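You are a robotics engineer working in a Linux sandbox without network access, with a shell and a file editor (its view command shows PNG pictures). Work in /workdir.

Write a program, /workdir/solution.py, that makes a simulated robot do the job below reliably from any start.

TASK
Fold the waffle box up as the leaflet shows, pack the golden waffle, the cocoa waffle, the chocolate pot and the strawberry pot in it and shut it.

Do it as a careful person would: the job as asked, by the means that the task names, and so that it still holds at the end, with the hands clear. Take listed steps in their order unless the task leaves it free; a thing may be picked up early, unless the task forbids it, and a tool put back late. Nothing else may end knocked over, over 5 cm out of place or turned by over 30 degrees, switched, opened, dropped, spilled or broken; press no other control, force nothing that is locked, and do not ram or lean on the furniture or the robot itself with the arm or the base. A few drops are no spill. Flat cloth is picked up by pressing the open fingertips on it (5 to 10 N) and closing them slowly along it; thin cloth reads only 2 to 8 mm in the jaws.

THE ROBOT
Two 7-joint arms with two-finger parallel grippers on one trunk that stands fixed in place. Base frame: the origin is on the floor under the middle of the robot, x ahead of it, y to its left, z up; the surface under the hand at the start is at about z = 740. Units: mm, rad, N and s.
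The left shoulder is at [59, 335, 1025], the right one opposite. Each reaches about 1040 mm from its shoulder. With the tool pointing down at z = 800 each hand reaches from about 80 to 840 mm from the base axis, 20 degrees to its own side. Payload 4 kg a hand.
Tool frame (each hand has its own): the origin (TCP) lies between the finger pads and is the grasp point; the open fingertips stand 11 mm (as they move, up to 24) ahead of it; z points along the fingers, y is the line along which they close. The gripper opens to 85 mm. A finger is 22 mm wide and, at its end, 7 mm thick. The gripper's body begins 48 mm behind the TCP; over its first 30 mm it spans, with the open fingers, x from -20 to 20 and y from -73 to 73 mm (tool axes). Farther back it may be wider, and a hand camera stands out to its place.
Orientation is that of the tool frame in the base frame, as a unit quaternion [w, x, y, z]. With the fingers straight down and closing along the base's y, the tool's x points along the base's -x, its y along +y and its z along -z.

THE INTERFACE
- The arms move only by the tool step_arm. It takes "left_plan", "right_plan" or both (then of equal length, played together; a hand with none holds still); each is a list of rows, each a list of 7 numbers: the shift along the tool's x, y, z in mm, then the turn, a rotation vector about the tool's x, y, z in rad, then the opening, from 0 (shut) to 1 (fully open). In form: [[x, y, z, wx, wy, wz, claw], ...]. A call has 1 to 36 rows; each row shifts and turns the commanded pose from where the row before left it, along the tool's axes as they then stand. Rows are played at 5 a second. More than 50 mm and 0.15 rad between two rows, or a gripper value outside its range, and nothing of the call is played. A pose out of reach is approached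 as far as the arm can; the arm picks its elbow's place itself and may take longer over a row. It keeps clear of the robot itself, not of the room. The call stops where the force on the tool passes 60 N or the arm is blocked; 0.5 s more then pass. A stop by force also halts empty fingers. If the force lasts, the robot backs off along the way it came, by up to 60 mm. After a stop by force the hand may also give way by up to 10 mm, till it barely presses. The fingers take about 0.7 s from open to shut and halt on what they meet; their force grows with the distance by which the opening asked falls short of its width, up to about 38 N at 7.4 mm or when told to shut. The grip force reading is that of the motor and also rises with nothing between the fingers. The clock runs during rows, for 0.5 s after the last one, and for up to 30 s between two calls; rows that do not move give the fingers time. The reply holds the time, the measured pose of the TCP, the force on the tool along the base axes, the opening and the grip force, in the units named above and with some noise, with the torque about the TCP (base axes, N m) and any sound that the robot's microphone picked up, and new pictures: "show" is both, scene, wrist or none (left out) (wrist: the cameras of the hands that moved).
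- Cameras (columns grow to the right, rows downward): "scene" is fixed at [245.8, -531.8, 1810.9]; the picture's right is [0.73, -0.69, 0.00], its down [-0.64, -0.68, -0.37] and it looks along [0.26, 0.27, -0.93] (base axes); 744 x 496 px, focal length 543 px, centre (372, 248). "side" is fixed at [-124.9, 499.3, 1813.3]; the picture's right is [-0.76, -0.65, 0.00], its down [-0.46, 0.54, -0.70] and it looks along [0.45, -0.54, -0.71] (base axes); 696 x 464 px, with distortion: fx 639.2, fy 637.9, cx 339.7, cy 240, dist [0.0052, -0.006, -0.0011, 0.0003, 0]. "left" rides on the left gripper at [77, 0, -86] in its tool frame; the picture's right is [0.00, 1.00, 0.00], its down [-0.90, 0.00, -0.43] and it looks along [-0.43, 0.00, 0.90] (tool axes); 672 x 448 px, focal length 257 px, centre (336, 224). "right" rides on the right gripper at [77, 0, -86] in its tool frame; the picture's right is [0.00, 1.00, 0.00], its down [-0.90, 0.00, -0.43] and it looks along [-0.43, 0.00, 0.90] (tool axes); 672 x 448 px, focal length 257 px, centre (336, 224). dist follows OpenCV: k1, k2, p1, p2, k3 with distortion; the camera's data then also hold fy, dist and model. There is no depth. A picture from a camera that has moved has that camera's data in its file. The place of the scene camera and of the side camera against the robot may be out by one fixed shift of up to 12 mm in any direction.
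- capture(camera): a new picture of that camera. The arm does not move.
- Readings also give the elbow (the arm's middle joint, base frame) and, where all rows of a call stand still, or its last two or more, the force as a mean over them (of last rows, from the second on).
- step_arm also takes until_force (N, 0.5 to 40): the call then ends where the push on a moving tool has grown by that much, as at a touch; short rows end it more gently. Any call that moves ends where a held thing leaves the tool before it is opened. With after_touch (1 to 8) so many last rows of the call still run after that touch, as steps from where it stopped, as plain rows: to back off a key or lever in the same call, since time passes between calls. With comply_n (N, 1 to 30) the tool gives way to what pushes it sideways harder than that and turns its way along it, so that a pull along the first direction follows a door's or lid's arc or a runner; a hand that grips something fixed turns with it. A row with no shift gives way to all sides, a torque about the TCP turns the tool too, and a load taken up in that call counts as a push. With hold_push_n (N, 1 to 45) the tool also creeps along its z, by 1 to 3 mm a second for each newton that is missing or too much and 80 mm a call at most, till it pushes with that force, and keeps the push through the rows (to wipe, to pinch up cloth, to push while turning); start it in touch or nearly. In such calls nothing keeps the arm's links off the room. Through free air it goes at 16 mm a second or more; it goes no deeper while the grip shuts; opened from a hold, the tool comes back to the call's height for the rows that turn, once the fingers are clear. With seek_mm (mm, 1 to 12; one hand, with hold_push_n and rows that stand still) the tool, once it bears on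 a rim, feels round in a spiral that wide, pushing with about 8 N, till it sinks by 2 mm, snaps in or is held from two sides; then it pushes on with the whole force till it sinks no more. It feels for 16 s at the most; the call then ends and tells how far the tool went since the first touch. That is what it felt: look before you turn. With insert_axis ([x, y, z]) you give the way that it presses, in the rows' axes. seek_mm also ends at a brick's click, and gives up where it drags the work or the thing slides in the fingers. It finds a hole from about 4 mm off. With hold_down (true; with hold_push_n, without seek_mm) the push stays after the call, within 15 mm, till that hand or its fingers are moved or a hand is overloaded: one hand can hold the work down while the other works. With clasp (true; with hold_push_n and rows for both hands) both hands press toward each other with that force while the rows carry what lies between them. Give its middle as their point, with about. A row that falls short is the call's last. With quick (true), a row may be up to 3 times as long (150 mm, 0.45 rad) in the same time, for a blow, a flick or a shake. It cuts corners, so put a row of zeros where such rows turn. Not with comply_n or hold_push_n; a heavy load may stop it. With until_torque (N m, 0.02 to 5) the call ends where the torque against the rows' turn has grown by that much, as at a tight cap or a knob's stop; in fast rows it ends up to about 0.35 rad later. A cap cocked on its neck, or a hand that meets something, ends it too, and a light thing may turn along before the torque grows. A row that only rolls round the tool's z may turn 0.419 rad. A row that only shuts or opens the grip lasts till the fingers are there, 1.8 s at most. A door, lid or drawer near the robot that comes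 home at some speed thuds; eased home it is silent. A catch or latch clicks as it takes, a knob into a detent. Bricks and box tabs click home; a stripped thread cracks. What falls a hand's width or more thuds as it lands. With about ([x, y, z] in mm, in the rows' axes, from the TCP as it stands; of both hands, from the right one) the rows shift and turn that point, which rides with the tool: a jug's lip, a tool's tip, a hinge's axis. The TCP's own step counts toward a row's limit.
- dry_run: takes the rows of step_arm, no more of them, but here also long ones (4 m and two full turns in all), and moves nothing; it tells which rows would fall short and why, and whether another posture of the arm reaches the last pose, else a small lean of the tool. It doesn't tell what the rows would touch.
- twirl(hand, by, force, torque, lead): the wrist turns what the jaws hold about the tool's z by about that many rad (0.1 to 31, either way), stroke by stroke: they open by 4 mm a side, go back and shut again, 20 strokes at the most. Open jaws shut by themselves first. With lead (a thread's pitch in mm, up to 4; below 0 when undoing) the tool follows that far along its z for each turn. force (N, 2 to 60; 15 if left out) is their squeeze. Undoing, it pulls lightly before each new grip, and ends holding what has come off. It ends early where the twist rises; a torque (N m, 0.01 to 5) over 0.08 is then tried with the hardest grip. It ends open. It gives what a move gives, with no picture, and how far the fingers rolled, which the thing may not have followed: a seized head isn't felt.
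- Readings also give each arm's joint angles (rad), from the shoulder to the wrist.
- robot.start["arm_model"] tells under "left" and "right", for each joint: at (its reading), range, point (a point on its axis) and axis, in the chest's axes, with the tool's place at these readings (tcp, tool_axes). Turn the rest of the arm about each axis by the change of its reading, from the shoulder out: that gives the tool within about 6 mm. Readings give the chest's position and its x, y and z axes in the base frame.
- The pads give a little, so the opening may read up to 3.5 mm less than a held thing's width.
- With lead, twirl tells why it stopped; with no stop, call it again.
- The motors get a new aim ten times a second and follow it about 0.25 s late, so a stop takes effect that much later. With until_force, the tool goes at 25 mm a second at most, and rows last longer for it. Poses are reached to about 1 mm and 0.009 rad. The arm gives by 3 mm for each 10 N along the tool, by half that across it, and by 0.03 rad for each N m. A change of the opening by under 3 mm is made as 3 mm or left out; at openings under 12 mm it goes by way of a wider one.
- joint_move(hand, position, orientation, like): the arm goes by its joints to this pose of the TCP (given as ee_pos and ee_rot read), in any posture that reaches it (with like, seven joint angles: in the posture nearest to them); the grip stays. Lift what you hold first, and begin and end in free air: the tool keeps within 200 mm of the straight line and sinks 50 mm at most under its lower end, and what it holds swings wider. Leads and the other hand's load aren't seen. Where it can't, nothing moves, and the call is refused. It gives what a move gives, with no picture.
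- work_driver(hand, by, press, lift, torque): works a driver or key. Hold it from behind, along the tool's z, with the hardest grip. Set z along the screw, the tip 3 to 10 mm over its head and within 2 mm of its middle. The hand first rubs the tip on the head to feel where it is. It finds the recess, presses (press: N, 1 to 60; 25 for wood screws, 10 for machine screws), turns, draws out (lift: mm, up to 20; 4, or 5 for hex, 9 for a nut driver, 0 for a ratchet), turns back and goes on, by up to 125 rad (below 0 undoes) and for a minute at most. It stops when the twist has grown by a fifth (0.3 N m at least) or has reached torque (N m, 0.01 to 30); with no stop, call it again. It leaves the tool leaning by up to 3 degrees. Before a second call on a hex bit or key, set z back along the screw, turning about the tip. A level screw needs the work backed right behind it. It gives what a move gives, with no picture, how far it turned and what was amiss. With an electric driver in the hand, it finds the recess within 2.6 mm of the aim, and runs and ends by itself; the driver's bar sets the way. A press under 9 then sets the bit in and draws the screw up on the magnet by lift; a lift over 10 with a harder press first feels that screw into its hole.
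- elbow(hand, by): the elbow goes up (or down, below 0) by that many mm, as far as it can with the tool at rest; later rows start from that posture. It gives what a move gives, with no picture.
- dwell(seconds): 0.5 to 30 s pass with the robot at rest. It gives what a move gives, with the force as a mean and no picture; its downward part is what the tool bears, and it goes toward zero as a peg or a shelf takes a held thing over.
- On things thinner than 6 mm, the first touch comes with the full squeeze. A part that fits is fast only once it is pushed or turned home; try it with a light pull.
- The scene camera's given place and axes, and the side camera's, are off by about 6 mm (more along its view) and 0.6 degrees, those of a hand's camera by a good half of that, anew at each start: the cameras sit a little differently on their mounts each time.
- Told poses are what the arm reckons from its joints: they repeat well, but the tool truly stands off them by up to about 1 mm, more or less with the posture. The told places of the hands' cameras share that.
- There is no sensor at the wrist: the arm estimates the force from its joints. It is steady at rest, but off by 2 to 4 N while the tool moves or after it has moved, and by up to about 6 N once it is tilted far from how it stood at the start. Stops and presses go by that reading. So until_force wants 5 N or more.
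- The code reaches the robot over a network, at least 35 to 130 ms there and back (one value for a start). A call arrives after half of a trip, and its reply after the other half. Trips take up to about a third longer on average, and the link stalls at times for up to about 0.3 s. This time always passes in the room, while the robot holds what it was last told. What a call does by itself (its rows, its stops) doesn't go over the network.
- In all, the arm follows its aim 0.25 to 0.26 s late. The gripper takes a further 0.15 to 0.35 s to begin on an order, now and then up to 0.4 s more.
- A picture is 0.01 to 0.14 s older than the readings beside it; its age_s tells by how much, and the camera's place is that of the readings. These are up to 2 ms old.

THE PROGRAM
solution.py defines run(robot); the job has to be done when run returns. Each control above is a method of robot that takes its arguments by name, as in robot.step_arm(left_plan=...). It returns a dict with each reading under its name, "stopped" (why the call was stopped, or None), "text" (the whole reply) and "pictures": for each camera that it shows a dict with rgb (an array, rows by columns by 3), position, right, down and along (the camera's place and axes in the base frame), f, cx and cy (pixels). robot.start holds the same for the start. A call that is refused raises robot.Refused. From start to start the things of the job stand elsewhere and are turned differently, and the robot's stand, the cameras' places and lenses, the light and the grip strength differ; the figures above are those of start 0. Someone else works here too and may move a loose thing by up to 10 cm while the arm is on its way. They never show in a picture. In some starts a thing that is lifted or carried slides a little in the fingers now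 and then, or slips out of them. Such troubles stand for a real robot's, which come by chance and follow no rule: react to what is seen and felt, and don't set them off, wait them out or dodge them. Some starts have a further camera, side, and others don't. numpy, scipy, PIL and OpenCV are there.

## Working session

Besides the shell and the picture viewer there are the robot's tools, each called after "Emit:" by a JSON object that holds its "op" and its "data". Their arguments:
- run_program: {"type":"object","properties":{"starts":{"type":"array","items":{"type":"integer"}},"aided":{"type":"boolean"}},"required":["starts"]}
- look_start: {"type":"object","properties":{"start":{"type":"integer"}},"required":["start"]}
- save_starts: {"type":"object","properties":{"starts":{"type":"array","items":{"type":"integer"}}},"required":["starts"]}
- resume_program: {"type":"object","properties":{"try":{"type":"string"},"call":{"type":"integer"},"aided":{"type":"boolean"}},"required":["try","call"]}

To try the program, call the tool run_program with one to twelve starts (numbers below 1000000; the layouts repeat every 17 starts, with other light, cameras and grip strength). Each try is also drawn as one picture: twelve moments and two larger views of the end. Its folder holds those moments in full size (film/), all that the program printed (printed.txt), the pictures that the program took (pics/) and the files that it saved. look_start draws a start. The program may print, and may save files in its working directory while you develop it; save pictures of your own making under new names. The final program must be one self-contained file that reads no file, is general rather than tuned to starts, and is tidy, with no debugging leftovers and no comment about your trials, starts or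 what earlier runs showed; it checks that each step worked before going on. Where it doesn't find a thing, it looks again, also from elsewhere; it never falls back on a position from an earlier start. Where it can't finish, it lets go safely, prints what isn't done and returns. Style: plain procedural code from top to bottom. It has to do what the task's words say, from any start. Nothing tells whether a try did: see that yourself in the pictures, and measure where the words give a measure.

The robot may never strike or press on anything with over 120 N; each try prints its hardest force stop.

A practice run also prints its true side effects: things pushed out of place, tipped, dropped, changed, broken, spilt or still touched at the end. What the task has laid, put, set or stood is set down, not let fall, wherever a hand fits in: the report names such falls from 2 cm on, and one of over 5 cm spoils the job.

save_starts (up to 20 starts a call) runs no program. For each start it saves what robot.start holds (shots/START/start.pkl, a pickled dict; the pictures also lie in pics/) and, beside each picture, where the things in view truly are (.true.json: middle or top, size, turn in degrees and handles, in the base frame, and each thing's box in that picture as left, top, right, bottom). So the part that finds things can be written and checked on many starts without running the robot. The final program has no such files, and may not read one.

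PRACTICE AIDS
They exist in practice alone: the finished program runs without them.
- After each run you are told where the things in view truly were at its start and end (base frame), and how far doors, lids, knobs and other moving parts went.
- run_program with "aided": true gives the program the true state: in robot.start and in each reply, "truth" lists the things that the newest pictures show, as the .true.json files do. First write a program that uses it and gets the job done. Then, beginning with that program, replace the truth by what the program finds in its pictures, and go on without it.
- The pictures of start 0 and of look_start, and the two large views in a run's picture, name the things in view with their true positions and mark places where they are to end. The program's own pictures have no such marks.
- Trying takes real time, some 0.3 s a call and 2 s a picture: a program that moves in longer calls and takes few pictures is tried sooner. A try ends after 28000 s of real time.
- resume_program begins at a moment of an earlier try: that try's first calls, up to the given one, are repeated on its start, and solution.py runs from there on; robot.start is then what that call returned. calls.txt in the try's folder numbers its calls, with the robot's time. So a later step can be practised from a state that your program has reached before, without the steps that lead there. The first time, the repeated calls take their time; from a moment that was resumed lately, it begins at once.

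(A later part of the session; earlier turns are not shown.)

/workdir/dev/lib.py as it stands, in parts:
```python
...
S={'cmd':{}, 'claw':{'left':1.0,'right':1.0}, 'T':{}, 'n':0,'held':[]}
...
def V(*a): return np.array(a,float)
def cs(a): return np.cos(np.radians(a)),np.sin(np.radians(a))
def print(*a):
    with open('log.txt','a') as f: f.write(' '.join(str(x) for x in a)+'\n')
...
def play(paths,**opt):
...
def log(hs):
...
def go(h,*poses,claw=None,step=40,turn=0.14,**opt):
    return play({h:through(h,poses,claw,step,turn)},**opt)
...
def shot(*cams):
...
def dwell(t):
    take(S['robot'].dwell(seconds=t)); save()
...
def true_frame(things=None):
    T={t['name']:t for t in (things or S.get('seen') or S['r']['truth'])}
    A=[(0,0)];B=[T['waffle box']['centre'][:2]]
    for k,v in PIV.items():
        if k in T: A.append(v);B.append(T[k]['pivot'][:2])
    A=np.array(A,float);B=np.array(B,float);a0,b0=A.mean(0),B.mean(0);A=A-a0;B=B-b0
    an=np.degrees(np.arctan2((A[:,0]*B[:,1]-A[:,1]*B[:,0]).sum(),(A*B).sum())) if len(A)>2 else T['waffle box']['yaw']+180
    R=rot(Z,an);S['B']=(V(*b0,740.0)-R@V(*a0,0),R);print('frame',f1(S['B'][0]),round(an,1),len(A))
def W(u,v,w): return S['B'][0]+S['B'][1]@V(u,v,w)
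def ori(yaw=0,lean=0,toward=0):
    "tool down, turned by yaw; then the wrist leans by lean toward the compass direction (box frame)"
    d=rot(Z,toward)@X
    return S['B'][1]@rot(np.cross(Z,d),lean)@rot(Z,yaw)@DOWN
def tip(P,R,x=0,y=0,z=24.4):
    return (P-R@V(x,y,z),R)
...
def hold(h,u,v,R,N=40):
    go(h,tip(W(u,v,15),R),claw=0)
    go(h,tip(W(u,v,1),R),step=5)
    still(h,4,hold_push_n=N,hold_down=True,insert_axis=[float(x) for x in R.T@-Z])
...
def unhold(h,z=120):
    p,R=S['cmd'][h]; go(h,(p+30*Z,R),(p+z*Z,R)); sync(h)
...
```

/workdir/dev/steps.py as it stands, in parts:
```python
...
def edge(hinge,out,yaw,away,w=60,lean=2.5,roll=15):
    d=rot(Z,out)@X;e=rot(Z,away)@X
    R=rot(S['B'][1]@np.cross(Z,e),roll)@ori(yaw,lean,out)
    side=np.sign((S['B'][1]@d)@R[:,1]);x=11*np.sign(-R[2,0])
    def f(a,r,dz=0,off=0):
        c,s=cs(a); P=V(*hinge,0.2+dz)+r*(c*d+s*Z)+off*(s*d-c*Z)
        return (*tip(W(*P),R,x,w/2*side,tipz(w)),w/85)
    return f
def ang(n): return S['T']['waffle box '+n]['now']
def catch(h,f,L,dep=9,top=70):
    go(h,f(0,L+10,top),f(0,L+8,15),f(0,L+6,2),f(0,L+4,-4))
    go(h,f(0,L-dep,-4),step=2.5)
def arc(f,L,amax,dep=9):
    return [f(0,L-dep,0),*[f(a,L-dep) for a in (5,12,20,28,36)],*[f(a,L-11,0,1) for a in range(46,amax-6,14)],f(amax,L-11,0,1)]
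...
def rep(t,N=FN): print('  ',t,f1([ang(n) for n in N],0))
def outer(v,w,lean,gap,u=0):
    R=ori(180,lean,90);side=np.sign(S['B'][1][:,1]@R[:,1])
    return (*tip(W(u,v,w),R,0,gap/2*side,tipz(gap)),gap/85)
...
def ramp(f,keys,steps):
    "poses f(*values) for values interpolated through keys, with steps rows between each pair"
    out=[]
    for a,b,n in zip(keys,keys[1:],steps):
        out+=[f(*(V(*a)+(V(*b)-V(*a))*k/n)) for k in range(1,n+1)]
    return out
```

Emit:
{"op": "resume_program", "data": {"try": "032_start12", "call": 37, "aided": true}}

```text
start 12: the program ran to its end; ended at 98 s after 4 calls; force stops 1, the hardest at 60 N; side effects: waffle box is still touched; picture: runs/033_start12/film.png
truly, at the start (base frame, mm): waffle box middle [427.0, -95.0, 741.0], turned 173.0 degrees; golden waffle middle [527.0, 274.0, 754.0], turned -84.0 degrees; waffle box inside top [427.0, -96.0, 742.0], turned 173.0 degrees; cocoa waffle middle [439.0, 272.0, 754.0], turned -93.0 degrees; chocolate pot middle [353.0, 312.0, 755.0], turned -89.0 degrees; strawberry pot middle [355.0, 228.0, 755.0], turned -89.0 degrees; waffle box right front ear middle [328.0, 38.0, 741.0], turned to -0.0 degrees (shut 90.0, open 0.0); waffle box front wall middle [442.0, 23.0, 741.0], turned to -0.0 degrees (shut 90.0, open 0.0); waffle box wall top middle [446.0, 53.0, 741.0], turned to -0.0 degrees (shut 90.0, open 0.0); waffle box inner wall middle [450.0, 81.0, 741.0], turned to -0.0 degrees (shut 90.0, open 0.0); waffle box right side middle [312.0, -80.0, 741.0], turned to -0.0 degrees (shut 90.0, open 0.0); order tray middle [442.0, 272.0, 746.0], turned -89.0 degrees; waffle box left front ear middle [557.0, 8.0, 741.0], turned to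 -0.0 degrees (shut 90.0, open 0.0); waffle box left side middle [542.0, -110.0, 741.0], turned to -0.0 degrees (shut 90.0, open 0.0); waffle box right back ear middle [298.0, -198.0, 741.0], turned to 0.0 degrees (shut 90.0, open 0.0); waffle box back wall middle [412.0, -213.0, 741.0], turned to -0.0 degrees (shut 90.0, open 0.0)
truly, at the end (base frame, mm): waffle box middle [449.0, -182.0, 741.0], turned 176.0 degrees; golden waffle middle [527.0, 274.0, 754.0], turned -84.0 degrees; waffle box inside top [449.0, -183.0, 742.0], turned 176.0 degrees; cocoa waffle middle [439.0, 272.0, 754.0], turned -93.0 degrees; chocolate pot middle [353.0, 312.0, 755.0], turned -89.0 degrees; strawberry pot middle [355.0, 228.0, 755.0], turned -89.0 degrees; waffle box right side middle [333.0, -173.0, 741.0], turned to 0.1 degrees (shut 90.0, open 0.0); waffle box front wall middle [458.0, -63.0, 741.0], turned to 0.1 degrees (shut 90.0, open 0.0); waffle box wall top middle [460.0, -34.0, 741.0], turned to -0.1 degrees (shut 90.0, open 0.0); waffle box left front ear middle [551.0, -71.0, 767.0], turned to 0.0 degrees (shut 90.0, open 0.0); waffle box left side middle [542.0, -189.0, 768.0], turned to 79.7 degrees (shut 90.0, open 0.0); waffle box inner wall middle [462.0, -5.0, 741.0], turned to -0.1 degrees (shut 90.0, open 0.0); waffle box right front ear middle [343.0, -55.0, 741.0], turned to 0.2 degrees (shut 90.0, open 0.0); waffle box right back ear middle [325.0, -292.0, 741.0], turned to 0.4 degrees (shut 90.0, open 0.0); waffle box back wall middle [440.0, -301.0, 741.0], turned to 0.0 degrees (shut 90.0, open 0.0); waffle box left back ear middle [533.0, -307.0, 767.0], turned to 0.1 degrees (shut 90.0, open 0.0)
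truly, parts that move: waffle box right front ear turns from 90 (shut) to 0 (open) degrees: -0 at the start, -0 to 0.3 on the way, 0.2 at the end; waffle box front wall turns from 90 (shut) to 0 (open) degrees: -0 at the start, -0 to 0.1 on the way, 0.1 at the end; waffle box wall top turns from 90 (shut) to 0 (open) degrees: -0 at the start, -0.1 to -0 on the way, -0.1 at the end; waffle box inner wall turns from 90 (shut) to 0 (open) degrees: -0 at the start, -0.1 to -0 on the way, -0.1 at the end; waffle box right side turns from 90 (shut) to 0 (open) degrees: -0 at the start, -0 to 0.5 on the way, 0.1 at the end; waffle box left front ear turns from 90 (shut) to 0 (open) degrees: -0 at the start, -0 to 0.3 on the way, 0 at the end; waffle box left side turns from 90 (shut) to 0 (open) degrees: -0 at the start, -0 to 134.5 on the way, 79.7 at the end; waffle box right back ear turns from 90 (shut) to 0 (open) degrees: 0 at the start, 0 to 0.4 on the way, 0.4 at the end
```

```bash
cd /workdir; ./lg; ./last 2
```

```text
runs/033_start12
#37 t=96 L p=2.6,59.1,22.8 err=2.0,-2.9,0.1 e=0.6 F=-8.0,1.2,39.0 w=0.0 R p=-111.5,0.1,22.8 err=-10.2,0.1,2.6 e=1.8 F=-12.3,1.0,13.3 w=62.8
#38 t=97 R p=-111.2,-0.4,23.2 err=-9.9,-0.4,-1.0 e=1.5 F=-12.9,0.6,7.0 w=62.4
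#38 t=97 L p=3.0,59.0,22.8 err=2.3,-2.9,0.1 e=0.7 F=-8.0,0.9,39.0 w=0.0
   0 80,0,0,0
#39 t=98 R p=-108.7,-1.5,23.6 err=-7.4,-1.5,-2.7 e=1.3 F=-0.1,0.8,3.6 w=60.5 STOP stopped in row 1 (left hand): the force on the tool passed its limit at 60 N (the readings
time: 97.8
left_ee_pos: [452.7, -120.5, 764.5]
left_ee_rot: [0.272, 0.961, -0.037, -0.003]
left_wrist_force: [-2.3, -0.4, 4.2]
left_wrist_torque: [0.44, -0.38, 0.15]
left_gripper_width: 0.0
left_gripper_force: 0.2
left_joint angles: [0.293, 0.97, -0.541, 1.677, -0.136, 0.283, -0.353]
left_elbow: [392.0, 236.0, 1265.1]
right_ee_pos: [335.2, -172.1, 763.6]
right_ee_rot: [0.117, -0.67, 0.73, 0.065]
right_wrist_force: [0.0, 0.8, 3.6]
right_wrist_torque: [-0.15, 0.13, -0.03]
right_gripper_width: 60.5
right_gripper_force: 0.1
right_joint angles: [-0.009, 0.641, -0.422, 2.452, -0.44, -0.077, -1.531]
right_elbow: [309.1, -337.9, 1364.1]
right joints allow a turn about the tool's z of: [2.443, -6.283]
chest position: [0.0, 0.2, 1024.9]
chest axes: [[1.0, 0.0, 0.0001], [0.0, 1.0, 0.0], [-0.0001, 0.0, 1.0]]
stops so far: 1, the hardest at 60 N
stopped in row 1 (left hand): the force on the tool passed its limit at 60 N (the readings are from after the stop); the commanded pose is now the measured one
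#41 shot box [449.0, -182.0, 741.0] 176.0 tilt 0 bw=0 fw=0 iw=-0 lbe=0 lfe=0 ls=80 rbe=0 rfe=0 rs=0 wt=-0 
```

```bash
cd /workdir; cat >> dev/steps.py <<'E'
def brace(h,fu,fv,N=36):
    "shift the holding hand's aim until the box pushes it sideways by (fu,fv)"
    for k in range(2):
        F=S['B'][1].T@np.array(S['r'][h+'_wrist_force'])
        d=S['B'][1]@V(F[0]-fu,F[1]-fv,0)/1.6
        if np.linalg.norm(d)<1.5: break
        p,R=S['cmd'][h]
        play({h:[(p+d/2,R,0)]+[(p+d,R,0)]*4},hold_push_n=N,hold_down=True,insert_axis=[float(x) for x in R.T@-Z])
def side(sg,amax=148,t=6):
    L=53.1;f=edge((88.4*sg,-5),90-90*sg,90,-90,lean=5);name=('left' if sg>0 else 'right')+' side'
    for k in range(4):
        catch('right',f,L,10)
        r=go('right',*arc(f,L,amax,10))
        print('max',ang(name))
        if ang(name)>100: dwell(t)
        go('right',f(135,L-8),f(110,L-8),f(90,L-5),f(75,L+2),f(70,L+15),f(70,L+15,30))
        print('rest',ang(name))
        if ang(name)>50: break
def ear(h,sg,end,yaw,sigma=82,amax=150,t=16,r=36,wait=3):
    c,s=cs(sigma);up=V(c*sg,0,s);n=V(-s*sg,0,c);e=V(0,end,0)
    R=ori(yaw,12,90*end);sn=('left' if sg>0 else 'right');name=sn+(' front' if end>0 else ' back')+' ear'
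    def f(a,off=13,t=t):
        c,s=cs(a);P=V(88.4*sg,90*end,0)+t*up+r*(c*e+s*n)+off*(s*e-c*n)
        return tip(W(*P),R)
    p,_=f(0,34)
    go(h,(p+70*Z,R),(p,R),*[f(a) for a in np.linspace(0,amax,11)],claw=0)
    dwell(wait)
    print('max',ang(name),ang(sn+' side'))
    go(h,f(130),f(100),f(85),(f(85)[0]+70*Z,R))
    print('rest',ang(name),ang(sn+' side'))
E
cat > dev/e1.py <<'E'
def main():
    S['quiet']=0;S['q']=0
    brace('left',-4,0)
    side(1);log(['left'])
    brace('left',4,0)
    side(-1);log(['left'])
    shot('scene');true_frame()
    S['quiet']=1
    ear('right',-1,-1,180)
    ear('right',1,-1,180)
    Rh=ori(180,28,-90)
    go('right',tip(W(0,-100,150),Rh))
    unhold('left')
    go('left',tip(W(0,150,130),ori(180,12,90)))
    hold('right',0,-65,Rh,36)
    shot('scene');true_frame()
    ear('left',-1,1,180)
    ear('left',1,1,180)
    S['quiet']=0
    brace('right',0,-4)
    shot('scene');true_frame()
E
./mk dev/lib.py dev/steps.py dev/e1.py -r 018 14
```

```text
runs/018_start12 state at 14
```

Emit:
{"op": "resume_program", "data": {"try": "018_start12", "call": 14, "aided": true}}

```text
start 12: the program ran to its end; ended at 119 s after 36 calls; force stops 0; side effects: waffle box is still touched; picture: runs/034_start12/film.png
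truly, at the start (base frame, mm): waffle box middle [427.0, -95.0, 741.0], turned 173.0 degrees; golden waffle middle [527.0, 274.0, 754.0], turned -84.0 degrees; waffle box inside top [427.0, -96.0, 742.0], turned 173.0 degrees; cocoa waffle middle [439.0, 272.0, 754.0], turned -93.0 degrees; chocolate pot middle [353.0, 312.0, 755.0], turned -89.0 degrees; strawberry pot middle [355.0, 228.0, 755.0], turned -89.0 degrees; waffle box right front ear middle [328.0, 38.0, 741.0], turned to -0.0 degrees (shut 90.0, open 0.0); waffle box front wall middle [442.0, 23.0, 741.0], turned to -0.0 degrees (shut 90.0, open 0.0); waffle box wall top middle [446.0, 53.0, 741.0], turned to -0.0 degrees (shut 90.0, open 0.0); waffle box inner wall middle [450.0, 81.0, 741.0], turned to -0.0 degrees (shut 90.0, open 0.0); waffle box right side middle [312.0, -80.0, 741.0], turned to -0.0 degrees (shut 90.0, open 0.0); order tray middle [442.0, 272.0, 746.0], turned -89.0 degrees; waffle box left front ear middle [557.0, 8.0, 741.0], turned to -0.0 degrees (shut 90.0, open 0.0); waffle box left side middle [542.0, -110.0, 741.0], turned to -0.0 degrees (shut 90.0, open 0.0); waffle box right back ear middle [298.0, -198.0, 741.0], turned to 0.0 degrees (shut 90.0, open 0.0); waffle box back wall middle [412.0, -213.0, 741.0], turned to -0.0 degrees (shut 90.0, open 0.0)
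truly, at the end (base frame, mm): waffle box middle [440.0, -178.0, 741.0], turned 176.0 degrees; golden waffle middle [527.0, 274.0, 754.0], turned -84.0 degrees; waffle box inside top [440.0, -179.0, 742.0], turned 176.0 degrees; cocoa waffle middle [439.0, 272.0, 754.0], turned -93.0 degrees; chocolate pot middle [353.0, 312.0, 755.0], turned -89.0 degrees; strawberry pot middle [355.0, 228.0, 755.0], turned -89.0 degrees; waffle box back wall middle [433.0, -297.0, 741.0], turned to 0.4 degrees (shut 90.0, open 0.0); waffle box left back ear middle [500.0, -275.0, 773.0], turned to 84.0 degrees (shut 90.0, open 0.0); waffle box right back ear middle [369.0, -266.0, 772.0], turned to 83.2 degrees (shut 90.0, open 0.0); waffle box left front ear middle [512.0, -89.0, 773.0], turned to 83.7 degrees (shut 90.0, open 0.0); waffle box left side middle [534.0, -184.0, 767.0], turned to 78.0 degrees (shut 90.0, open 0.0); waffle box right side middle [347.0, -172.0, 768.0], turned to 79.8 degrees (shut 90.0, open 0.0); waffle box front wall middle [448.0, -59.0, 741.0], turned to 0.1 degrees (shut 90.0, open 0.0); waffle box wall top middle [450.0, -30.0, 741.0], turned to -0.1 degrees (shut 90.0, open 0.0); waffle box inner wall middle [452.0, -1.0, 741.0], turned to -0.1 degrees (shut 90.0, open 0.0); waffle box right front ear middle [382.0, -81.0, 772.0], turned to 84.9 degrees (shut 90.0, open 0.0)
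truly, parts that move: waffle box right front ear turns from 90 (shut) to 0 (open) degrees: -0 at the start, -14.6 to 149.9 on the way, 84.9 at the end; waffle box front wall turns from 90 (shut) to 0 (open) degrees: -0 at the start, -0 to 0.1 on the way, 0.1 at the end; waffle box wall top turns from 90 (shut) to 0 (open) degrees: -0 at the start, -0.1 to -0 on the way, -0.1 at the end; waffle box inner wall turns from 90 (shut) to 0 (open) degrees: -0 at the start, -0.1 to -0 on the way, -0.1 at the end; waffle box right side turns from 90 (shut) to 0 (open) degrees: -0 at the start, -0 to 145 on the way, 79.8 at the end; waffle box left front ear turns from 90 (shut) to 0 (open) degrees: -0 at the start, -9.8 to 147.4 on the way, 83.7 at the end; waffle box left side turns from 90 (shut) to 0 (open) degrees: -0 at the start, -0 to 142.6 on the way, 78 at the end; waffle box right back ear turns from 90 (shut) to 0 (open) degrees: 0 at the start, -14.6 to 147 on the way, 83.2 at the end
```

```bash
cd /workdir; ./lg
```

```text
runs/034_start12
#15 t=32 L p=0.5,62.3,22.8 err=4.2,-3.7,0.1 e=0.9 F=-2.7,-2.5,35.4 w=0.0
#16 t=34 L p=0.5,62.2,22.8 err=-0.8,1.5,0.0 e=0.3 F=-4.7,0.3,36.5 w=0.0
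#17 t=36 R p=118.6,0.2,23.6 err=1.3,0.3,3.4 e=0.6 F=0.5,0.6,7.0 w=60.9
#18 t=38 R p=111.4,0.0,23.4 err=8.1,0.1,3.2 e=1.5 F=12.1,2.6,1.8 w=61.9
#19 t=41 R p=26.6,-0.1,50.3 err=1.5,-0.0,3.0 e=0.7 F=3.8,0.2,5.7 w=60.9
max 140.6
#21 t=50 R p=84.2,-0.2,118.4 err=0.7,-0.2,0.3 e=0.2 F=0.9,-0.1,1.4 w=60.5
rest 83.4
#21 t=50 L p=0.4,61.9,22.8 err=-0.1,-0.3,0.0 e=0.2 F=-5.0,0.1,37.0 w=0.0
#22 t=52 L p=0.2,62.0,22.9 err=5.4,-0.3,0.1 e=0.7 F=1.0,-1.4,35.4 w=0.0
#23 t=53 L p=0.1,62.0,22.9 err=1.8,0.9,0.0 e=0.2 F=2.1,-0.0,35.7 w=0.0
#24 t=56 R p=-118.9,-0.3,23.4 err=-1.6,-0.2,3.2 e=0.7 F=-3.1,-1.0,13.6 w=61.1
#25 t=58 R p=-112.4,0.0,22.7 err=-9.1,0.0,2.5 e=1.8 F=-11.5,1.1,11.9 w=62.8
#26 t=61 R p=-28.1,-0.5,47.1 err=-3.1,-0.5,-0.2 e=0.8 F=-4.8,0.3,5.3 w=60.9
max 144.0
#28 t=70 R p=-83.4,-0.1,118.4 err=0.1,-0.1,0.3 e=0.0 F=0.3,0.3,0.8 w=59.6
rest 85.0
#28 t=70 L p=0.1,61.5,22.7 err=-0.1,-0.5,-0.2 e=0.3 F=1.8,-0.2,35.6 w=0.0
#29 shot box [444.0, -179.0, 741.0] 176.0 tilt 0 bw=0 fw=0 iw=-0 lbe=-0 lfe=-0 ls=83 rbe=-0 rfe=-0 rs=85 wt=-0 
frame 443.6,-179.2,740.0 -4.1 5
max 146.7 81.2
rest 83.3 80.2
max 147.9 78.9
rest 84.1 78.4
#42 shot box [440.0, -178.0, 741.0] 176.0 tilt 0 bw=0 fw=0 iw=-0 lbe=84 lfe=-0 ls=78 l=-0 rbe=83 rs=80 wt=-0 
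frame 440.0,-178.0,740.0 -3.8 5
max 149.5 80.7
rest 84.9 79.8
max 147.1 78.1
rest 83.7 78.0
#49 t=119 R p=4.0,-78.7,23.9 err=2.0,-1.4,0.1 e=0.3 F=-1.6,-5.1,36.2 w=0.0
#50 shot box [440.0, -178.0, 741.0] 176.0 tilt 0 bw=0 fw=0 iw=-0 lbe=84 lfe=84 ls=78 rbe=83 rfe=85 rs=80 wt=-0 
frame 440.4,-178.0,740.0 -4.0 5
```

```bash
cd /workdir; cat >> dev/steps.py <<'E'
def precrease(t=5):
    h='left';L=52
    f=edge((0,151),90,180,180,lean=5,w=50)
    catch(h,f,L)
    g=edge((0,148),90,180,180,lean=5,w=50)
    go(h,*arc(f,L,60),*[g(a,43,2,1) for a in (75,90,105,120)],*[g(a,41,4,1) for a in (135,150,165,176)]);rep('176')
    dwell(t)
    go(h,g(150,42,4),g(120,44,3),g(90,46,3),g(70,52),g(60,62),g(60,62,30));rep('rest')
def raise_front():
    h='left';L=59.7
    f=edge((0,92),90,180,180,lean=8,w=85,roll=0)
    go(h,f(0,L+16,75),f(0,L+14,15),f(0,L+8,2),f(0,L+4,-2))
    go(h,f(0,L-6,-2),step=2.5);rep('catch')
    go(h,*[f(a,L-6) for a in (0,6,13,20,28,36)]);rep('36')
    go(h,f(46,L-9,0,1),f(60,L-12,0,1));rep('60')
def steps(h,f,keys,n=2):
    for a,b in zip(keys,keys[1:]):
        go(h,*ramp(f,[a,b],[n if np.isscalar(n) else n[keys.index(b)-1]]));rep(b)
E
cat > dev/e1.py <<'E'
def main():
    S['quiet']=0;S['q']=0;h='left'
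    precrease()
    raise_front()
    go(h,outer(112,36,25,85),outer(100,38,36,85),outer(93,38,36,85));rep('up')
    shot('side')
    steps(h,outer,[(93,38,36,85),(93,38,36,40),(93,38,24,34),(93,37,12,28),(93,35,0,23),(93,30,0,16),(93,26,0,10),(93,24,0,0),(93,24,0,0)],[10,2,2,2,2,2,2,2])
    shot('side',h)
E
./mk dev/lib.py dev/steps.py dev/e1.py -r 034 50
```

```text
runs/034_start12 state at 50
```

Emit:
{"op": "resume_program", "data": {"try": "034_start12", "call": 50, "aided": true}}

```text
start 12: the program ran to its end; ended at 154 s after 22 calls; force stops 0; side effects: waffle box is still touched; waffle box front is still touched; waffle box inner is still touched; picture: runs/035_start12/film.png
truly, at the start (base frame, mm): waffle box middle [427.0, -95.0, 741.0], turned 173.0 degrees; golden waffle middle [527.0, 274.0, 754.0], turned -84.0 degrees; waffle box inside top [427.0, -96.0, 742.0], turned 173.0 degrees; cocoa waffle middle [439.0, 272.0, 754.0], turned -93.0 degrees; chocolate pot middle [353.0, 312.0, 755.0], turned -89.0 degrees; strawberry pot middle [355.0, 228.0, 755.0], turned -89.0 degrees; waffle box right front ear middle [328.0, 38.0, 741.0], turned to -0.0 degrees (shut 90.0, open 0.0); waffle box front wall middle [442.0, 23.0, 741.0], turned to -0.0 degrees (shut 90.0, open 0.0); waffle box wall top middle [446.0, 53.0, 741.0], turned to -0.0 degrees (shut 90.0, open 0.0); waffle box inner wall middle [450.0, 81.0, 741.0], turned to -0.0 degrees (shut 90.0, open 0.0); waffle box right side middle [312.0, -80.0, 741.0], turned to -0.0 degrees (shut 90.0, open 0.0); order tray middle [442.0, 272.0, 746.0], turned -89.0 degrees; waffle box left front ear middle [557.0, 8.0, 741.0], turned to -0.0 degrees (shut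 90.0, open 0.0); waffle box left side middle [542.0, -110.0, 741.0], turned to -0.0 degrees (shut 90.0, open 0.0); waffle box right back ear middle [298.0, -198.0, 741.0], turned to 0.0 degrees (shut 90.0, open 0.0); waffle box back wall middle [412.0, -213.0, 741.0], turned to -0.0 degrees (shut 90.0, open 0.0)
truly, at the end (base frame, mm): waffle box middle [441.0, -177.0, 741.0], turned 176.0 degrees; golden waffle middle [527.0, 274.0, 754.0], turned -84.0 degrees; waffle box inside top [441.0, -179.0, 742.0], turned 176.0 degrees; cocoa waffle middle [439.0, 272.0, 754.0], turned -93.0 degrees; chocolate pot middle [353.0, 312.0, 755.0], turned -89.0 degrees; strawberry pot middle [355.0, 228.0, 755.0], turned -89.0 degrees; waffle box wall top middle [447.0, -88.0, 796.0], turned to 54.4 degrees (shut 90.0, open 0.0); waffle box inner wall middle [447.0, -90.0, 771.0], turned to 125.2 degrees (shut 90.0, open 0.0); waffle box front wall middle [447.0, -86.0, 768.0], turned to 90.4 degrees (shut 90.0, open 0.0); waffle box back wall middle [433.0, -296.0, 741.0], turned to 0.5 degrees (shut 90.0, open 0.0); waffle box left back ear middle [495.0, -274.0, 769.0], turned to 84.0 degrees (shut 90.0, open 0.0); waffle box right front ear middle [387.0, -84.0, 769.0], turned to 90.0 degrees (shut 90.0, open 0.0); waffle box left front ear middle [507.0, -92.0, 769.0], turned to 90.0 degrees (shut 90.0, open 0.0); waffle box right back ear middle [374.0, -266.0, 769.0], turned to 83.2 degrees (shut 90.0, open 0.0); waffle box left side middle [530.0, -183.0, 768.0], turned to 87.9 degrees (shut 90.0, open 0.0); waffle box right side middle [351.0, -171.0, 768.0], turned to 87.9 degrees (shut 90.0, open 0.0)
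truly, parts that move: waffle box right front ear turns from 90 (shut) to 0 (open) degrees: -0 at the start, -14.6 to 149.9 on the way, 90 at the end; waffle box front wall turns from 90 (shut) to 0 (open) degrees: -0 at the start, -0.1 to 90.5 on the way, 90.4 at the end; waffle box wall top turns from 90 (shut) to 0 (open) degrees: -0 at the start, -0.1 to 54.4 on the way, 54.4 at the end; waffle box inner wall turns from 90 (shut) to 0 (open) degrees: -0 at the start, -0.1 to 156.3 on the way, 125.2 at the end; waffle box right side turns from 90 (shut) to 0 (open) degrees: -0 at the start, -0 to 145 on the way, 87.9 at the end; waffle box left front ear turns from 90 (shut) to 0 (open) degrees: -0 at the start, -9.8 to 147.4 on the way, 90 at the end; waffle box left side turns from 90 (shut) to 0 (open) degrees: -0 at the start, -0 to 142.6 on the way, 87.9 at the end; waffle box right back ear turns from 90 (shut) to 0 (open) degrees: 0 at the start, -14.6 to 147 on the way, 83.2 at the end
```

```bash
cd /workdir; ./lg; ./last 3
```

```text
runs/035_start12
#51 t=121 L p=5.1,185.1,24.9 err=0.5,1.2,3.2 e=0.5 F=-4.2,3.2,7.8 w=51.2
#52 t=123 L p=6.1,178.2,24.3 err=1.5,7.2,2.6 e=1.2 F=-3.0,9.2,8.2 w=52.5
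#53 t=127 L p=4.5,83.1,33.6 err=-0.1,-1.0,0.0 e=0.2 F=-2.8,0.7,3.8 w=50.8
   176 -0,16,156,78,80,84,85
#55 t=134 L p=5.1,156.9,109.1 err=0.5,0.9,-0.3 e=0.1 F=-3.0,-0.7,-0.2 w=50.4
   rest 0,5,92,78,80,84,85
#56 t=136 L p=-10.3,116.2,16.8 err=0.7,1.0,1.4 e=0.6 F=-2.9,2.2,4.7 w=85.3
#57 t=137 L p=-9.9,110.7,16.2 err=1.1,5.5,0.8 e=0.9 F=-3.3,7.8,7.3 w=85.7
   catch 0,5,92,78,80,84,85
#58 t=139 L p=-10.1,99.6,49.2 err=0.9,4.7,0.3 e=0.7 F=-0.6,7.5,4.5 w=85.7
   36 34,6,92,78,80,84,85
#59 t=140 L p=-9.8,81.6,64.8 err=1.2,5.4,6.6 e=1.4 F=-5.3,11.0,16.9 w=85.7
   60 57,7,94,78,80,83,85
#60 t=142 L p=0.8,66.1,72.9 err=0.8,0.8,0.7 e=0.4 F=-2.0,-0.2,1.5 w=85.3
   up 87,4,81,79,80,100,94
#61 shot box [441.0, -178.0, 741.0] 176.0 tilt 0 bw=0 fw=87 iw=81 lbe=84 lfe=100 ls=79 rbe=83 rfe=94 rs=80 wt=4 
#62 t=144 L p=0.3,90.1,68.7 err=0.3,-0.2,0.4 e=0.2 F=-3.4,-1.8,1.1 w=40.3
   (93, 38, 36, 40) 89,4,83,81,81,93,92
#63 t=146 L p=0.4,87.0,69.1 err=0.4,-0.0,2.6 e=0.3 F=-2.1,0.8,2.8 w=34.4 STOP stopped in row 2 (left hand): the held thing left the tool; the commanded pose is now the 
#64 t=147 L p=0.6,86.2,67.4 err=0.6,-0.8,0.9 e=0.1 F=-2.3,-0.3,4.5 w=34.4
   (93, 38, 24, 34) 90,5,96,83,83,94,90
#65 t=148 L p=-0.1,83.4,65.9 err=-0.1,-0.9,2.4 e=0.6 F=-3.9,0.7,5.6 w=29.6
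   (93, 37, 12, 28) 90,7,108,84,84,90,90
#66 t=149 L p=-0.0,80.0,65.5 err=-0.0,-1.5,6.1 e=0.2 F=-1.8,2.0,11.7 w=26.9
   (93, 35, 0, 23) 90,13,112,84,84,90,90
#67 t=151 L p=0.1,83.4,63.2 err=0.1,-1.6,8.5 e=0.3 F=-3.9,2.4,14.0 w=20.8
   (93, 30, 0, 16) 90,19,118,85,85,90,90
#68 t=152 L p=0.2,85.2,61.1 err=0.2,-2.8,10.4 e=0.2 F=-4.1,3.3,17.7 w=17.2
   (93, 26, 0, 10) 90,27,121,86,86,90,90
#69 t=153 L p=0.1,90.3,55.6 err=0.1,-2.7,7.2 e=0.3 F=-3.0,0.7,13.5 w=6.1
   (93, 24, 0, 0) 90,54,126,88,88,90,90
#70 t=154 L p=0.2,90.3,55.5 err=0.2,-2.7,7.1 e=0.2 F=-2.9,0.8,12.7 w=6.1
   (93, 24, 0, 0) 90,54,125,88,88,90,90
#72 shot box [441.0, -177.0, 741.0] 176.0 tilt 0 bw=0 fw=90 iw=125 lbe=84 lfe=90 ls=88 rbe=83 rfe=90 rs=88 wt=54 
```

View /workdir/v/a.png

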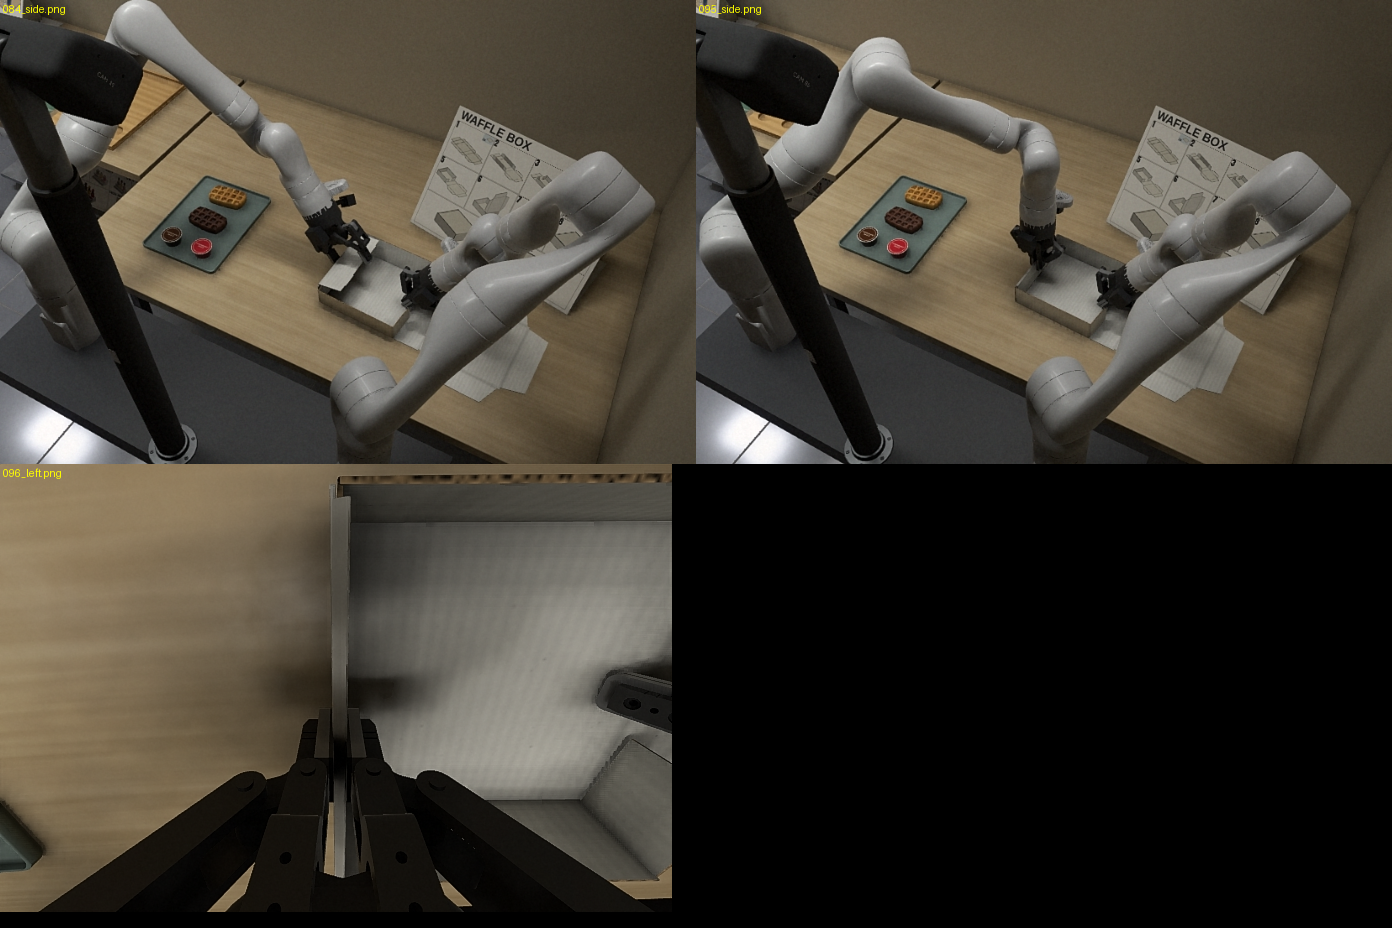

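```bash
cd /workdir
cat > dev/e1.py <<'E'
def main():
    S['quiet']=0;S['q']=0;h='left'
    for z in (20,16,12,8):
        go(h,outer(92,z,0,0),outer(92,z,0,0));rep(z)
    dwell(4);rep('dwell')
    for g in (14,20,30,45):
        R=ori(180);go(h,*[tip(W(0,89.5,24),R)+(g/85,)]*4);rep(g)
    shot('side',h)
E
./mk dev/lib.py dev/steps.py dev/e1.py -r 035 70
```

```text
runs/035_start12 state at 70
```

Emit:
{"op": "resume_program", "data": {"try": "035_start12", "call": 70, "aided": true}}

```text
start 12: the program ran to its end; ended at 170 s after 11 calls; force stops 0; side effects: waffle box is still touched; waffle box inner is still touched; picture: runs/036_start12/film.png
truly, at the start (base frame, mm): waffle box middle [427.0, -95.0, 741.0], turned 173.0 degrees; golden waffle middle [527.0, 274.0, 754.0], turned -84.0 degrees; waffle box inside top [427.0, -96.0, 742.0], turned 173.0 degrees; cocoa waffle middle [439.0, 272.0, 754.0], turned -93.0 degrees; chocolate pot middle [353.0, 312.0, 755.0], turned -89.0 degrees; strawberry pot middle [355.0, 228.0, 755.0], turned -89.0 degrees; waffle box right front ear middle [328.0, 38.0, 741.0], turned to -0.0 degrees (shut 90.0, open 0.0); waffle box front wall middle [442.0, 23.0, 741.0], turned to -0.0 degrees (shut 90.0, open 0.0); waffle box wall top middle [446.0, 53.0, 741.0], turned to -0.0 degrees (shut 90.0, open 0.0); waffle box inner wall middle [450.0, 81.0, 741.0], turned to -0.0 degrees (shut 90.0, open 0.0); waffle box right side middle [312.0, -80.0, 741.0], turned to -0.0 degrees (shut 90.0, open 0.0); order tray middle [442.0, 272.0, 746.0], turned -89.0 degrees; waffle box left front ear middle [557.0, 8.0, 741.0], turned to -0.0 degrees (shut 90.0, open 0.0); waffle box left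 side middle [542.0, -110.0, 741.0], turned to -0.0 degrees (shut 90.0, open 0.0); waffle box right back ear middle [298.0, -198.0, 741.0], turned to 0.0 degrees (shut 90.0, open 0.0); waffle box back wall middle [412.0, -213.0, 741.0], turned to -0.0 degrees (shut 90.0, open 0.0)
truly, at the end (base frame, mm): waffle box middle [441.0, -177.0, 741.0], turned 176.0 degrees; golden waffle middle [527.0, 274.0, 754.0], turned -84.0 degrees; waffle box inside top [441.0, -179.0, 742.0], turned 176.0 degrees; cocoa waffle middle [439.0, 272.0, 754.0], turned -93.0 degrees; chocolate pot middle [353.0, 312.0, 755.0], turned -89.0 degrees; strawberry pot middle [355.0, 228.0, 755.0], turned -89.0 degrees; waffle box wall top middle [447.0, -85.0, 797.0], turned to 34.7 degrees (shut 90.0, open 0.0); waffle box inner wall middle [446.0, -103.0, 778.0], turned to 109.4 degrees (shut 90.0, open 0.0); waffle box front wall middle [447.0, -85.0, 768.0], turned to 88.4 degrees (shut 90.0, open 0.0); waffle box back wall middle [433.0, -296.0, 741.0], turned to 0.5 degrees (shut 90.0, open 0.0); waffle box left back ear middle [495.0, -274.0, 769.0], turned to 84.0 degrees (shut 90.0, open 0.0); waffle box left front ear middle [507.0, -92.0, 769.0], turned to 89.5 degrees (shut 90.0, open 0.0); waffle box right back ear middle [374.0, -266.0, 769.0], turned to 83.2 degrees (shut 90.0, open 0.0); waffle box left side middle [530.0, -184.0, 768.0], turned to 88.0 degrees (shut 90.0, open 0.0); waffle box right side middle [352.0, -171.0, 768.0], turned to 88.1 degrees (shut 90.0, open 0.0); waffle box lid middle [425.0, -412.0, 741.0], turned to -0.5 degrees (shut 90.0, open 0.0)
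truly, parts that move: waffle box right front ear turns from 90 (shut) to 0 (open) degrees: -0 at the start, -0 to 93.7 on the way, 89.5 at the end; waffle box front wall turns from 90 (shut) to 0 (open) degrees: -0 at the start, -0.1 to 90.5 on the way, 88.4 at the end; waffle box wall top turns from 90 (shut) to 0 (open) degrees: -0 at the start, -0.1 to 54.8 on the way, 34.7 at the end; waffle box inner wall turns from 90 (shut) to 0 (open) degrees: -0 at the start, -0.1 to 156.3 on the way, 109.4 at the end; waffle box right side turns from 90 (shut) to 0 (open) degrees: -0 at the start, -0 to 88.2 on the way, 88.1 at the end; waffle box left front ear turns from 90 (shut) to 0 (open) degrees: -0 at the start, -0 to 100.4 on the way, 89.5 at the end; waffle box left side turns from 90 (shut) to 0 (open) degrees: -0 at the start, -0 to 88.2 on the way, 88 at the end; waffle box right back ear turns from 90 (shut) to 0 (open) degrees: 0 at the start, 0 to 83.2 on the way, 83.2 at the end
```

```bash
cd /workdir; ./lg; ./last 2
```

```text
runs/036_start12
#71 t=155 L p=0.5,90.4,55.5 err=0.5,-1.6,11.1 e=0.2 F=-4.7,3.2,18.7 w=6.1
   20 90,54,125,88,88,90,90
#72 t=156 L p=0.6,90.4,55.5 err=0.6,-1.6,15.1 e=0.2 F=-6.0,4.8,26.2 w=6.1
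   16 90,54,125,88,88,90,90
#73 t=157 L p=0.6,90.4,55.5 err=0.6,-1.6,19.1 e=0.2 F=-8.1,6.7,32.6 w=6.1
   12 90,54,125,88,88,90,90
#74 t=158 L p=0.6,90.3,54.9 err=0.6,-1.7,22.5 e=0.4 F=-9.4,9.2,38.5 w=6.1
   8 90,55,125,88,88,90,90
   dwell 90,55,125,88,88,90,90
#76 t=165 L p=0.1,89.1,48.2 err=0.1,-0.4,-0.2 e=0.4 F=-1.8,-2.4,1.0 w=14.1
   14 90,43,126,88,88,90,90
#77 t=166 L p=-0.3,89.1,48.6 err=-0.3,-0.4,0.2 e=0.4 F=-0.9,-1.9,2.1 w=19.9
   20 90,40,123,88,88,90,90
#78 t=168 L p=-0.2,89.8,48.3 err=-0.2,0.3,-0.1 e=0.3 F=-1.6,-1.7,1.6 w=30.4
   30 89,37,119,88,88,90,90
#79 t=170 L p=-0.5,89.8,48.7 err=-0.5,0.3,0.3 e=0.3 F=-1.9,-1.8,1.0 w=45.1
   45 88,35,109,88,88,90,90
#81 shot box [441.0, -177.0, 741.0] 176.0 tilt 0 bw=0 fw=88 iw=109 lbe=84 lfe=90 ls=88 rbe=83 rfe=90 rs=88 wt=35 
```

```bash
cd /workdir
cat > dev/e1.py <<'E'
def main():
    S['quiet']=0;S['q']=0;h='left';L=111
    f=edge((0,92),90,180,180,lean=5,w=45)
    catch(h,f,L,7)
    go(h,f(0,L-7,0),*[f(a,L-7) for a in (3,7,12,18,25,32)]);rep(32)
    go(h,*[f(a,L-11,0,1) for a in (42,54,66,78,90)]);rep(90)
    g=edge((0,91),90,180,180,lean=5,w=45)
    for a in (110,130,150,170,185,200,215,230,242):
        go(h,g(a-8,43,55,1),g(a,43,55,1));rep(a)
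    shot('side')
    dwell(5)
    go(h,*[g(a,43,55,1) for a in (220,200,180,160,140)],g(140,43,110));rep('rest')
    shot('side',h)
E
./mk dev/lib.py dev/steps.py dev/e1.py -r 034 50
```

```text
runs/034_start12 state at 50
```

Emit:
{"op": "resume_program", "data": {"try": "034_start12", "call": 50, "aided": true}}

```text
start 12: the program ran to its end; ended at 144 s after 18 calls; force stops 0; side effects: waffle box is still touched; picture: runs/037_start12/film.png
truly, at the start (base frame, mm): waffle box middle [427.0, -95.0, 741.0], turned 173.0 degrees; golden waffle middle [527.0, 274.0, 754.0], turned -84.0 degrees; waffle box inside top [427.0, -96.0, 742.0], turned 173.0 degrees; cocoa waffle middle [439.0, 272.0, 754.0], turned -93.0 degrees; chocolate pot middle [353.0, 312.0, 755.0], turned -89.0 degrees; strawberry pot middle [355.0, 228.0, 755.0], turned -89.0 degrees; waffle box right front ear middle [328.0, 38.0, 741.0], turned to -0.0 degrees (shut 90.0, open 0.0); waffle box front wall middle [442.0, 23.0, 741.0], turned to -0.0 degrees (shut 90.0, open 0.0); waffle box wall top middle [446.0, 53.0, 741.0], turned to -0.0 degrees (shut 90.0, open 0.0); waffle box inner wall middle [450.0, 81.0, 741.0], turned to -0.0 degrees (shut 90.0, open 0.0); waffle box right side middle [312.0, -80.0, 741.0], turned to -0.0 degrees (shut 90.0, open 0.0); order tray middle [442.0, 272.0, 746.0], turned -89.0 degrees; waffle box left front ear middle [557.0, 8.0, 741.0], turned to -0.0 degrees (shut 90.0, open 0.0); waffle box left side middle [542.0, -110.0, 741.0], turned to -0.0 degrees (shut 90.0, open 0.0); waffle box right back ear middle [298.0, -198.0, 741.0], turned to 0.0 degrees (shut 90.0, open 0.0); waffle box back wall middle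 [412.0, -213.0, 741.0], turned to -0.0 degrees (shut 90.0, open 0.0)
truly, at the end (base frame, mm): waffle box middle [441.0, -177.0, 741.0], turned 176.0 degrees; golden waffle middle [527.0, 274.0, 754.0], turned -84.0 degrees; waffle box inside top [441.0, -178.0, 742.0], turned 176.0 degrees; cocoa waffle middle [439.0, 272.0, 754.0], turned -93.0 degrees; chocolate pot middle [353.0, 312.0, 755.0], turned -89.0 degrees; strawberry pot middle [355.0, 228.0, 755.0], turned -89.0 degrees; waffle box back wall middle [433.0, -296.0, 741.0], turned to 0.5 degrees (shut 90.0, open 0.0); waffle box left back ear middle [500.0, -274.0, 773.0], turned to 84.0 degrees (shut 90.0, open 0.0); waffle box right back ear middle [370.0, -266.0, 772.0], turned to 83.2 degrees (shut 90.0, open 0.0); waffle box left side middle [535.0, -184.0, 767.0], turned to 78.0 degrees (shut 90.0, open 0.0); waffle box right side middle [348.0, -171.0, 768.0], turned to 79.8 degrees (shut 90.0, open 0.0); waffle box left front ear middle [512.0, -89.0, 773.0], turned to 83.6 degrees (shut 90.0, open 0.0); waffle box lid middle [425.0, -411.0, 741.0], turned to -0.6 degrees (shut 90.0, open 0.0); waffle box right front ear middle [382.0, -81.0, 772.0], turned to 84.8 degrees (shut 90.0, open 0.0); waffle box front wall middle [449.0, -58.0, 741.0], turned to 0.8 degrees (shut 90.0, open 0.0); waffle box left lid wing middle [531.0, -422.0, 741.0], turned to 0.1 degrees (shut 90.0, open 0.0)
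truly, parts that move: waffle box right front ear turns from 90 (shut) to 0 (open) degrees: -0 at the start, -0 to 84.9 on the way, 84.8 at the end; waffle box front wall turns from 90 (shut) to 0 (open) degrees: -0 at the start, -0 to 0.8 on the way, 0.8 at the end; waffle box wall top turns from 90 (shut) to 0 (open) degrees: -0 at the start, -0.1 to -0 on the way, -0.1 at the end; waffle box inner wall turns from 90 (shut) to 0 (open) degrees: -0 at the start, -1.3 to -0 on the way, -1.3 at the end; waffle box right side turns from 90 (shut) to 0 (open) degrees: -0 at the start, -0 to 79.8 on the way, 79.8 at the end; waffle box left front ear turns from 90 (shut) to 0 (open) degrees: -0 at the start, -0 to 83.7 on the way, 83.6 at the end; waffle box left side turns from 90 (shut) to 0 (open) degrees: -0 at the start, -0 to 78 on the way, 78 at the end; waffle box right back ear turns from 90 (shut) to 0 (open) degrees: 0 at the start, 0 to 83.2 on the way, 83.2 at the end
```

```bash
cd /workdir; ./lg; ./last 3
```

```text
runs/037_start12
#51 t=121 L p=4.8,187.7,25.5 err=0.4,1.2,3.2 e=0.6 F=-5.3,4.0,7.3 w=46.0
#52 t=123 L p=5.8,181.1,25.1 err=1.4,5.6,2.8 e=1.0 F=-4.4,6.9,9.8 w=46.8
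#53 t=126 L p=4.4,160.6,81.5 err=0.0,0.8,0.1 e=0.3 F=-2.6,-0.7,1.9 w=45.6
   32 1,-0,-1,78,80,84,85
#54 t=127 L p=5.0,73.0,126.3 err=0.6,0.5,0.0 e=0.3 F=-2.8,-1.5,-0.7 w=45.6
   90 1,-0,-1,78,80,84,85
#55 t=128 L p=5.0,57.8,122.0 err=0.6,1.0,-0.0 e=0.3 F=-2.7,1.1,1.2 w=45.6
   110 1,-0,-1,78,80,84,85
#56 t=129 L p=4.1,44.2,114.5 err=-0.3,0.5,-0.4 e=0.2 F=-2.5,-0.3,0.9 w=45.6
   130 1,-0,-1,78,80,84,85
#57 t=130 L p=4.5,34.5,103.9 err=0.1,0.7,0.2 e=0.2 F=-3.3,-0.2,0.8 w=45.6
   150 1,-0,-1,78,80,84,85
#58 t=131 L p=4.9,29.2,89.7 err=0.5,0.8,-0.0 e=0.2 F=-2.7,-1.1,2.1 w=45.6
   170 1,-0,-1,78,80,84,85
#59 t=132 L p=4.8,28.7,78.8 err=0.4,1.1,0.3 e=0.3 F=-2.8,0.0,1.0 w=45.6
   185 1,-0,-1,78,80,84,85
#60 t=133 L p=4.8,31.2,67.3 err=0.4,1.4,-0.2 e=0.3 F=-3.3,2.0,1.8 w=45.6
   200 1,-0,-1,78,80,84,85
#61 t=134 L p=4.4,35.7,57.1 err=0.0,1.0,-0.3 e=0.3 F=-2.5,-0.3,2.0 w=45.6
   215 1,-0,-1,78,80,84,85
#62 t=135 L p=4.9,43.0,49.1 err=0.5,0.9,0.1 e=0.3 F=-1.9,-1.7,0.6 w=45.6
   230 1,-0,-1,78,80,84,85
#63 t=136 L p=4.9,50.8,44.3 err=0.5,1.4,0.5 e=0.2 F=-2.6,0.2,0.0 w=45.6
   242 1,-0,-1,78,80,84,85
#64 shot box [441.0, -177.0, 741.0] 176.0 tilt 0 bw=0 fw=1 iw=-1 lbe=84 lfe=84 ls=78 rbe=83 rfe=85 rs=80 wt=-0 
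#66 t=144 L p=4.5,38.9,164.7 err=0.1,1.3,0.8 e=0.3 F=-2.6,0.0,0.7 w=45.6
   rest 1,-0,-1,78,80,84,85
#68 shot box [441.0, -177.0, 741.0] 176.0 tilt 0 bw=0 fw=1 lbe=84 lfe=84 llw=0 ls=78 l=-1 rbe=83 rfe=85 rs=80 
```

```bash
cd /workdir; cat > dev/e1.py <<'E'
def main():
    S['quiet']=0;S['q']=0;h='left';L=111
    f=edge((0,92),90,180,180,lean=5,w=45)
    catch(h,f,L,11)
    go(h,f(0,L-11,0),f(2,L-11),f(4,L-10));rep(4)
    go(h,f(7,L-8),f(10,L-7));rep(10)
    go(h,*[f(a,L-7) for a in (14,18,25,32)]);rep(32)
    if ang('front wall')<10: return
    go(h,*[f(a,L-11,0,1) for a in (42,54,66,78,90)]);rep(90)
    S['quiet']=1
    g=edge((0,91),90,180,180,lean=5,w=45)
    for a in (110,130,150,170,185,200,215,230,242):
        go(h,g(a-8,43,55,1),g(a,43,55,1));rep((a,S['r']['left_wrist_force']))
    shot('side')
    dwell(5)
    go(h,*[g(a,43,55,1) for a in (220,200,180,160,140)],g(140,43,110));rep('rest')
    shot('side',h)
E
./mk dev/lib.py dev/steps.py dev/e1.py -r 034 50
```

```text
runs/034_start12 state at 50
```

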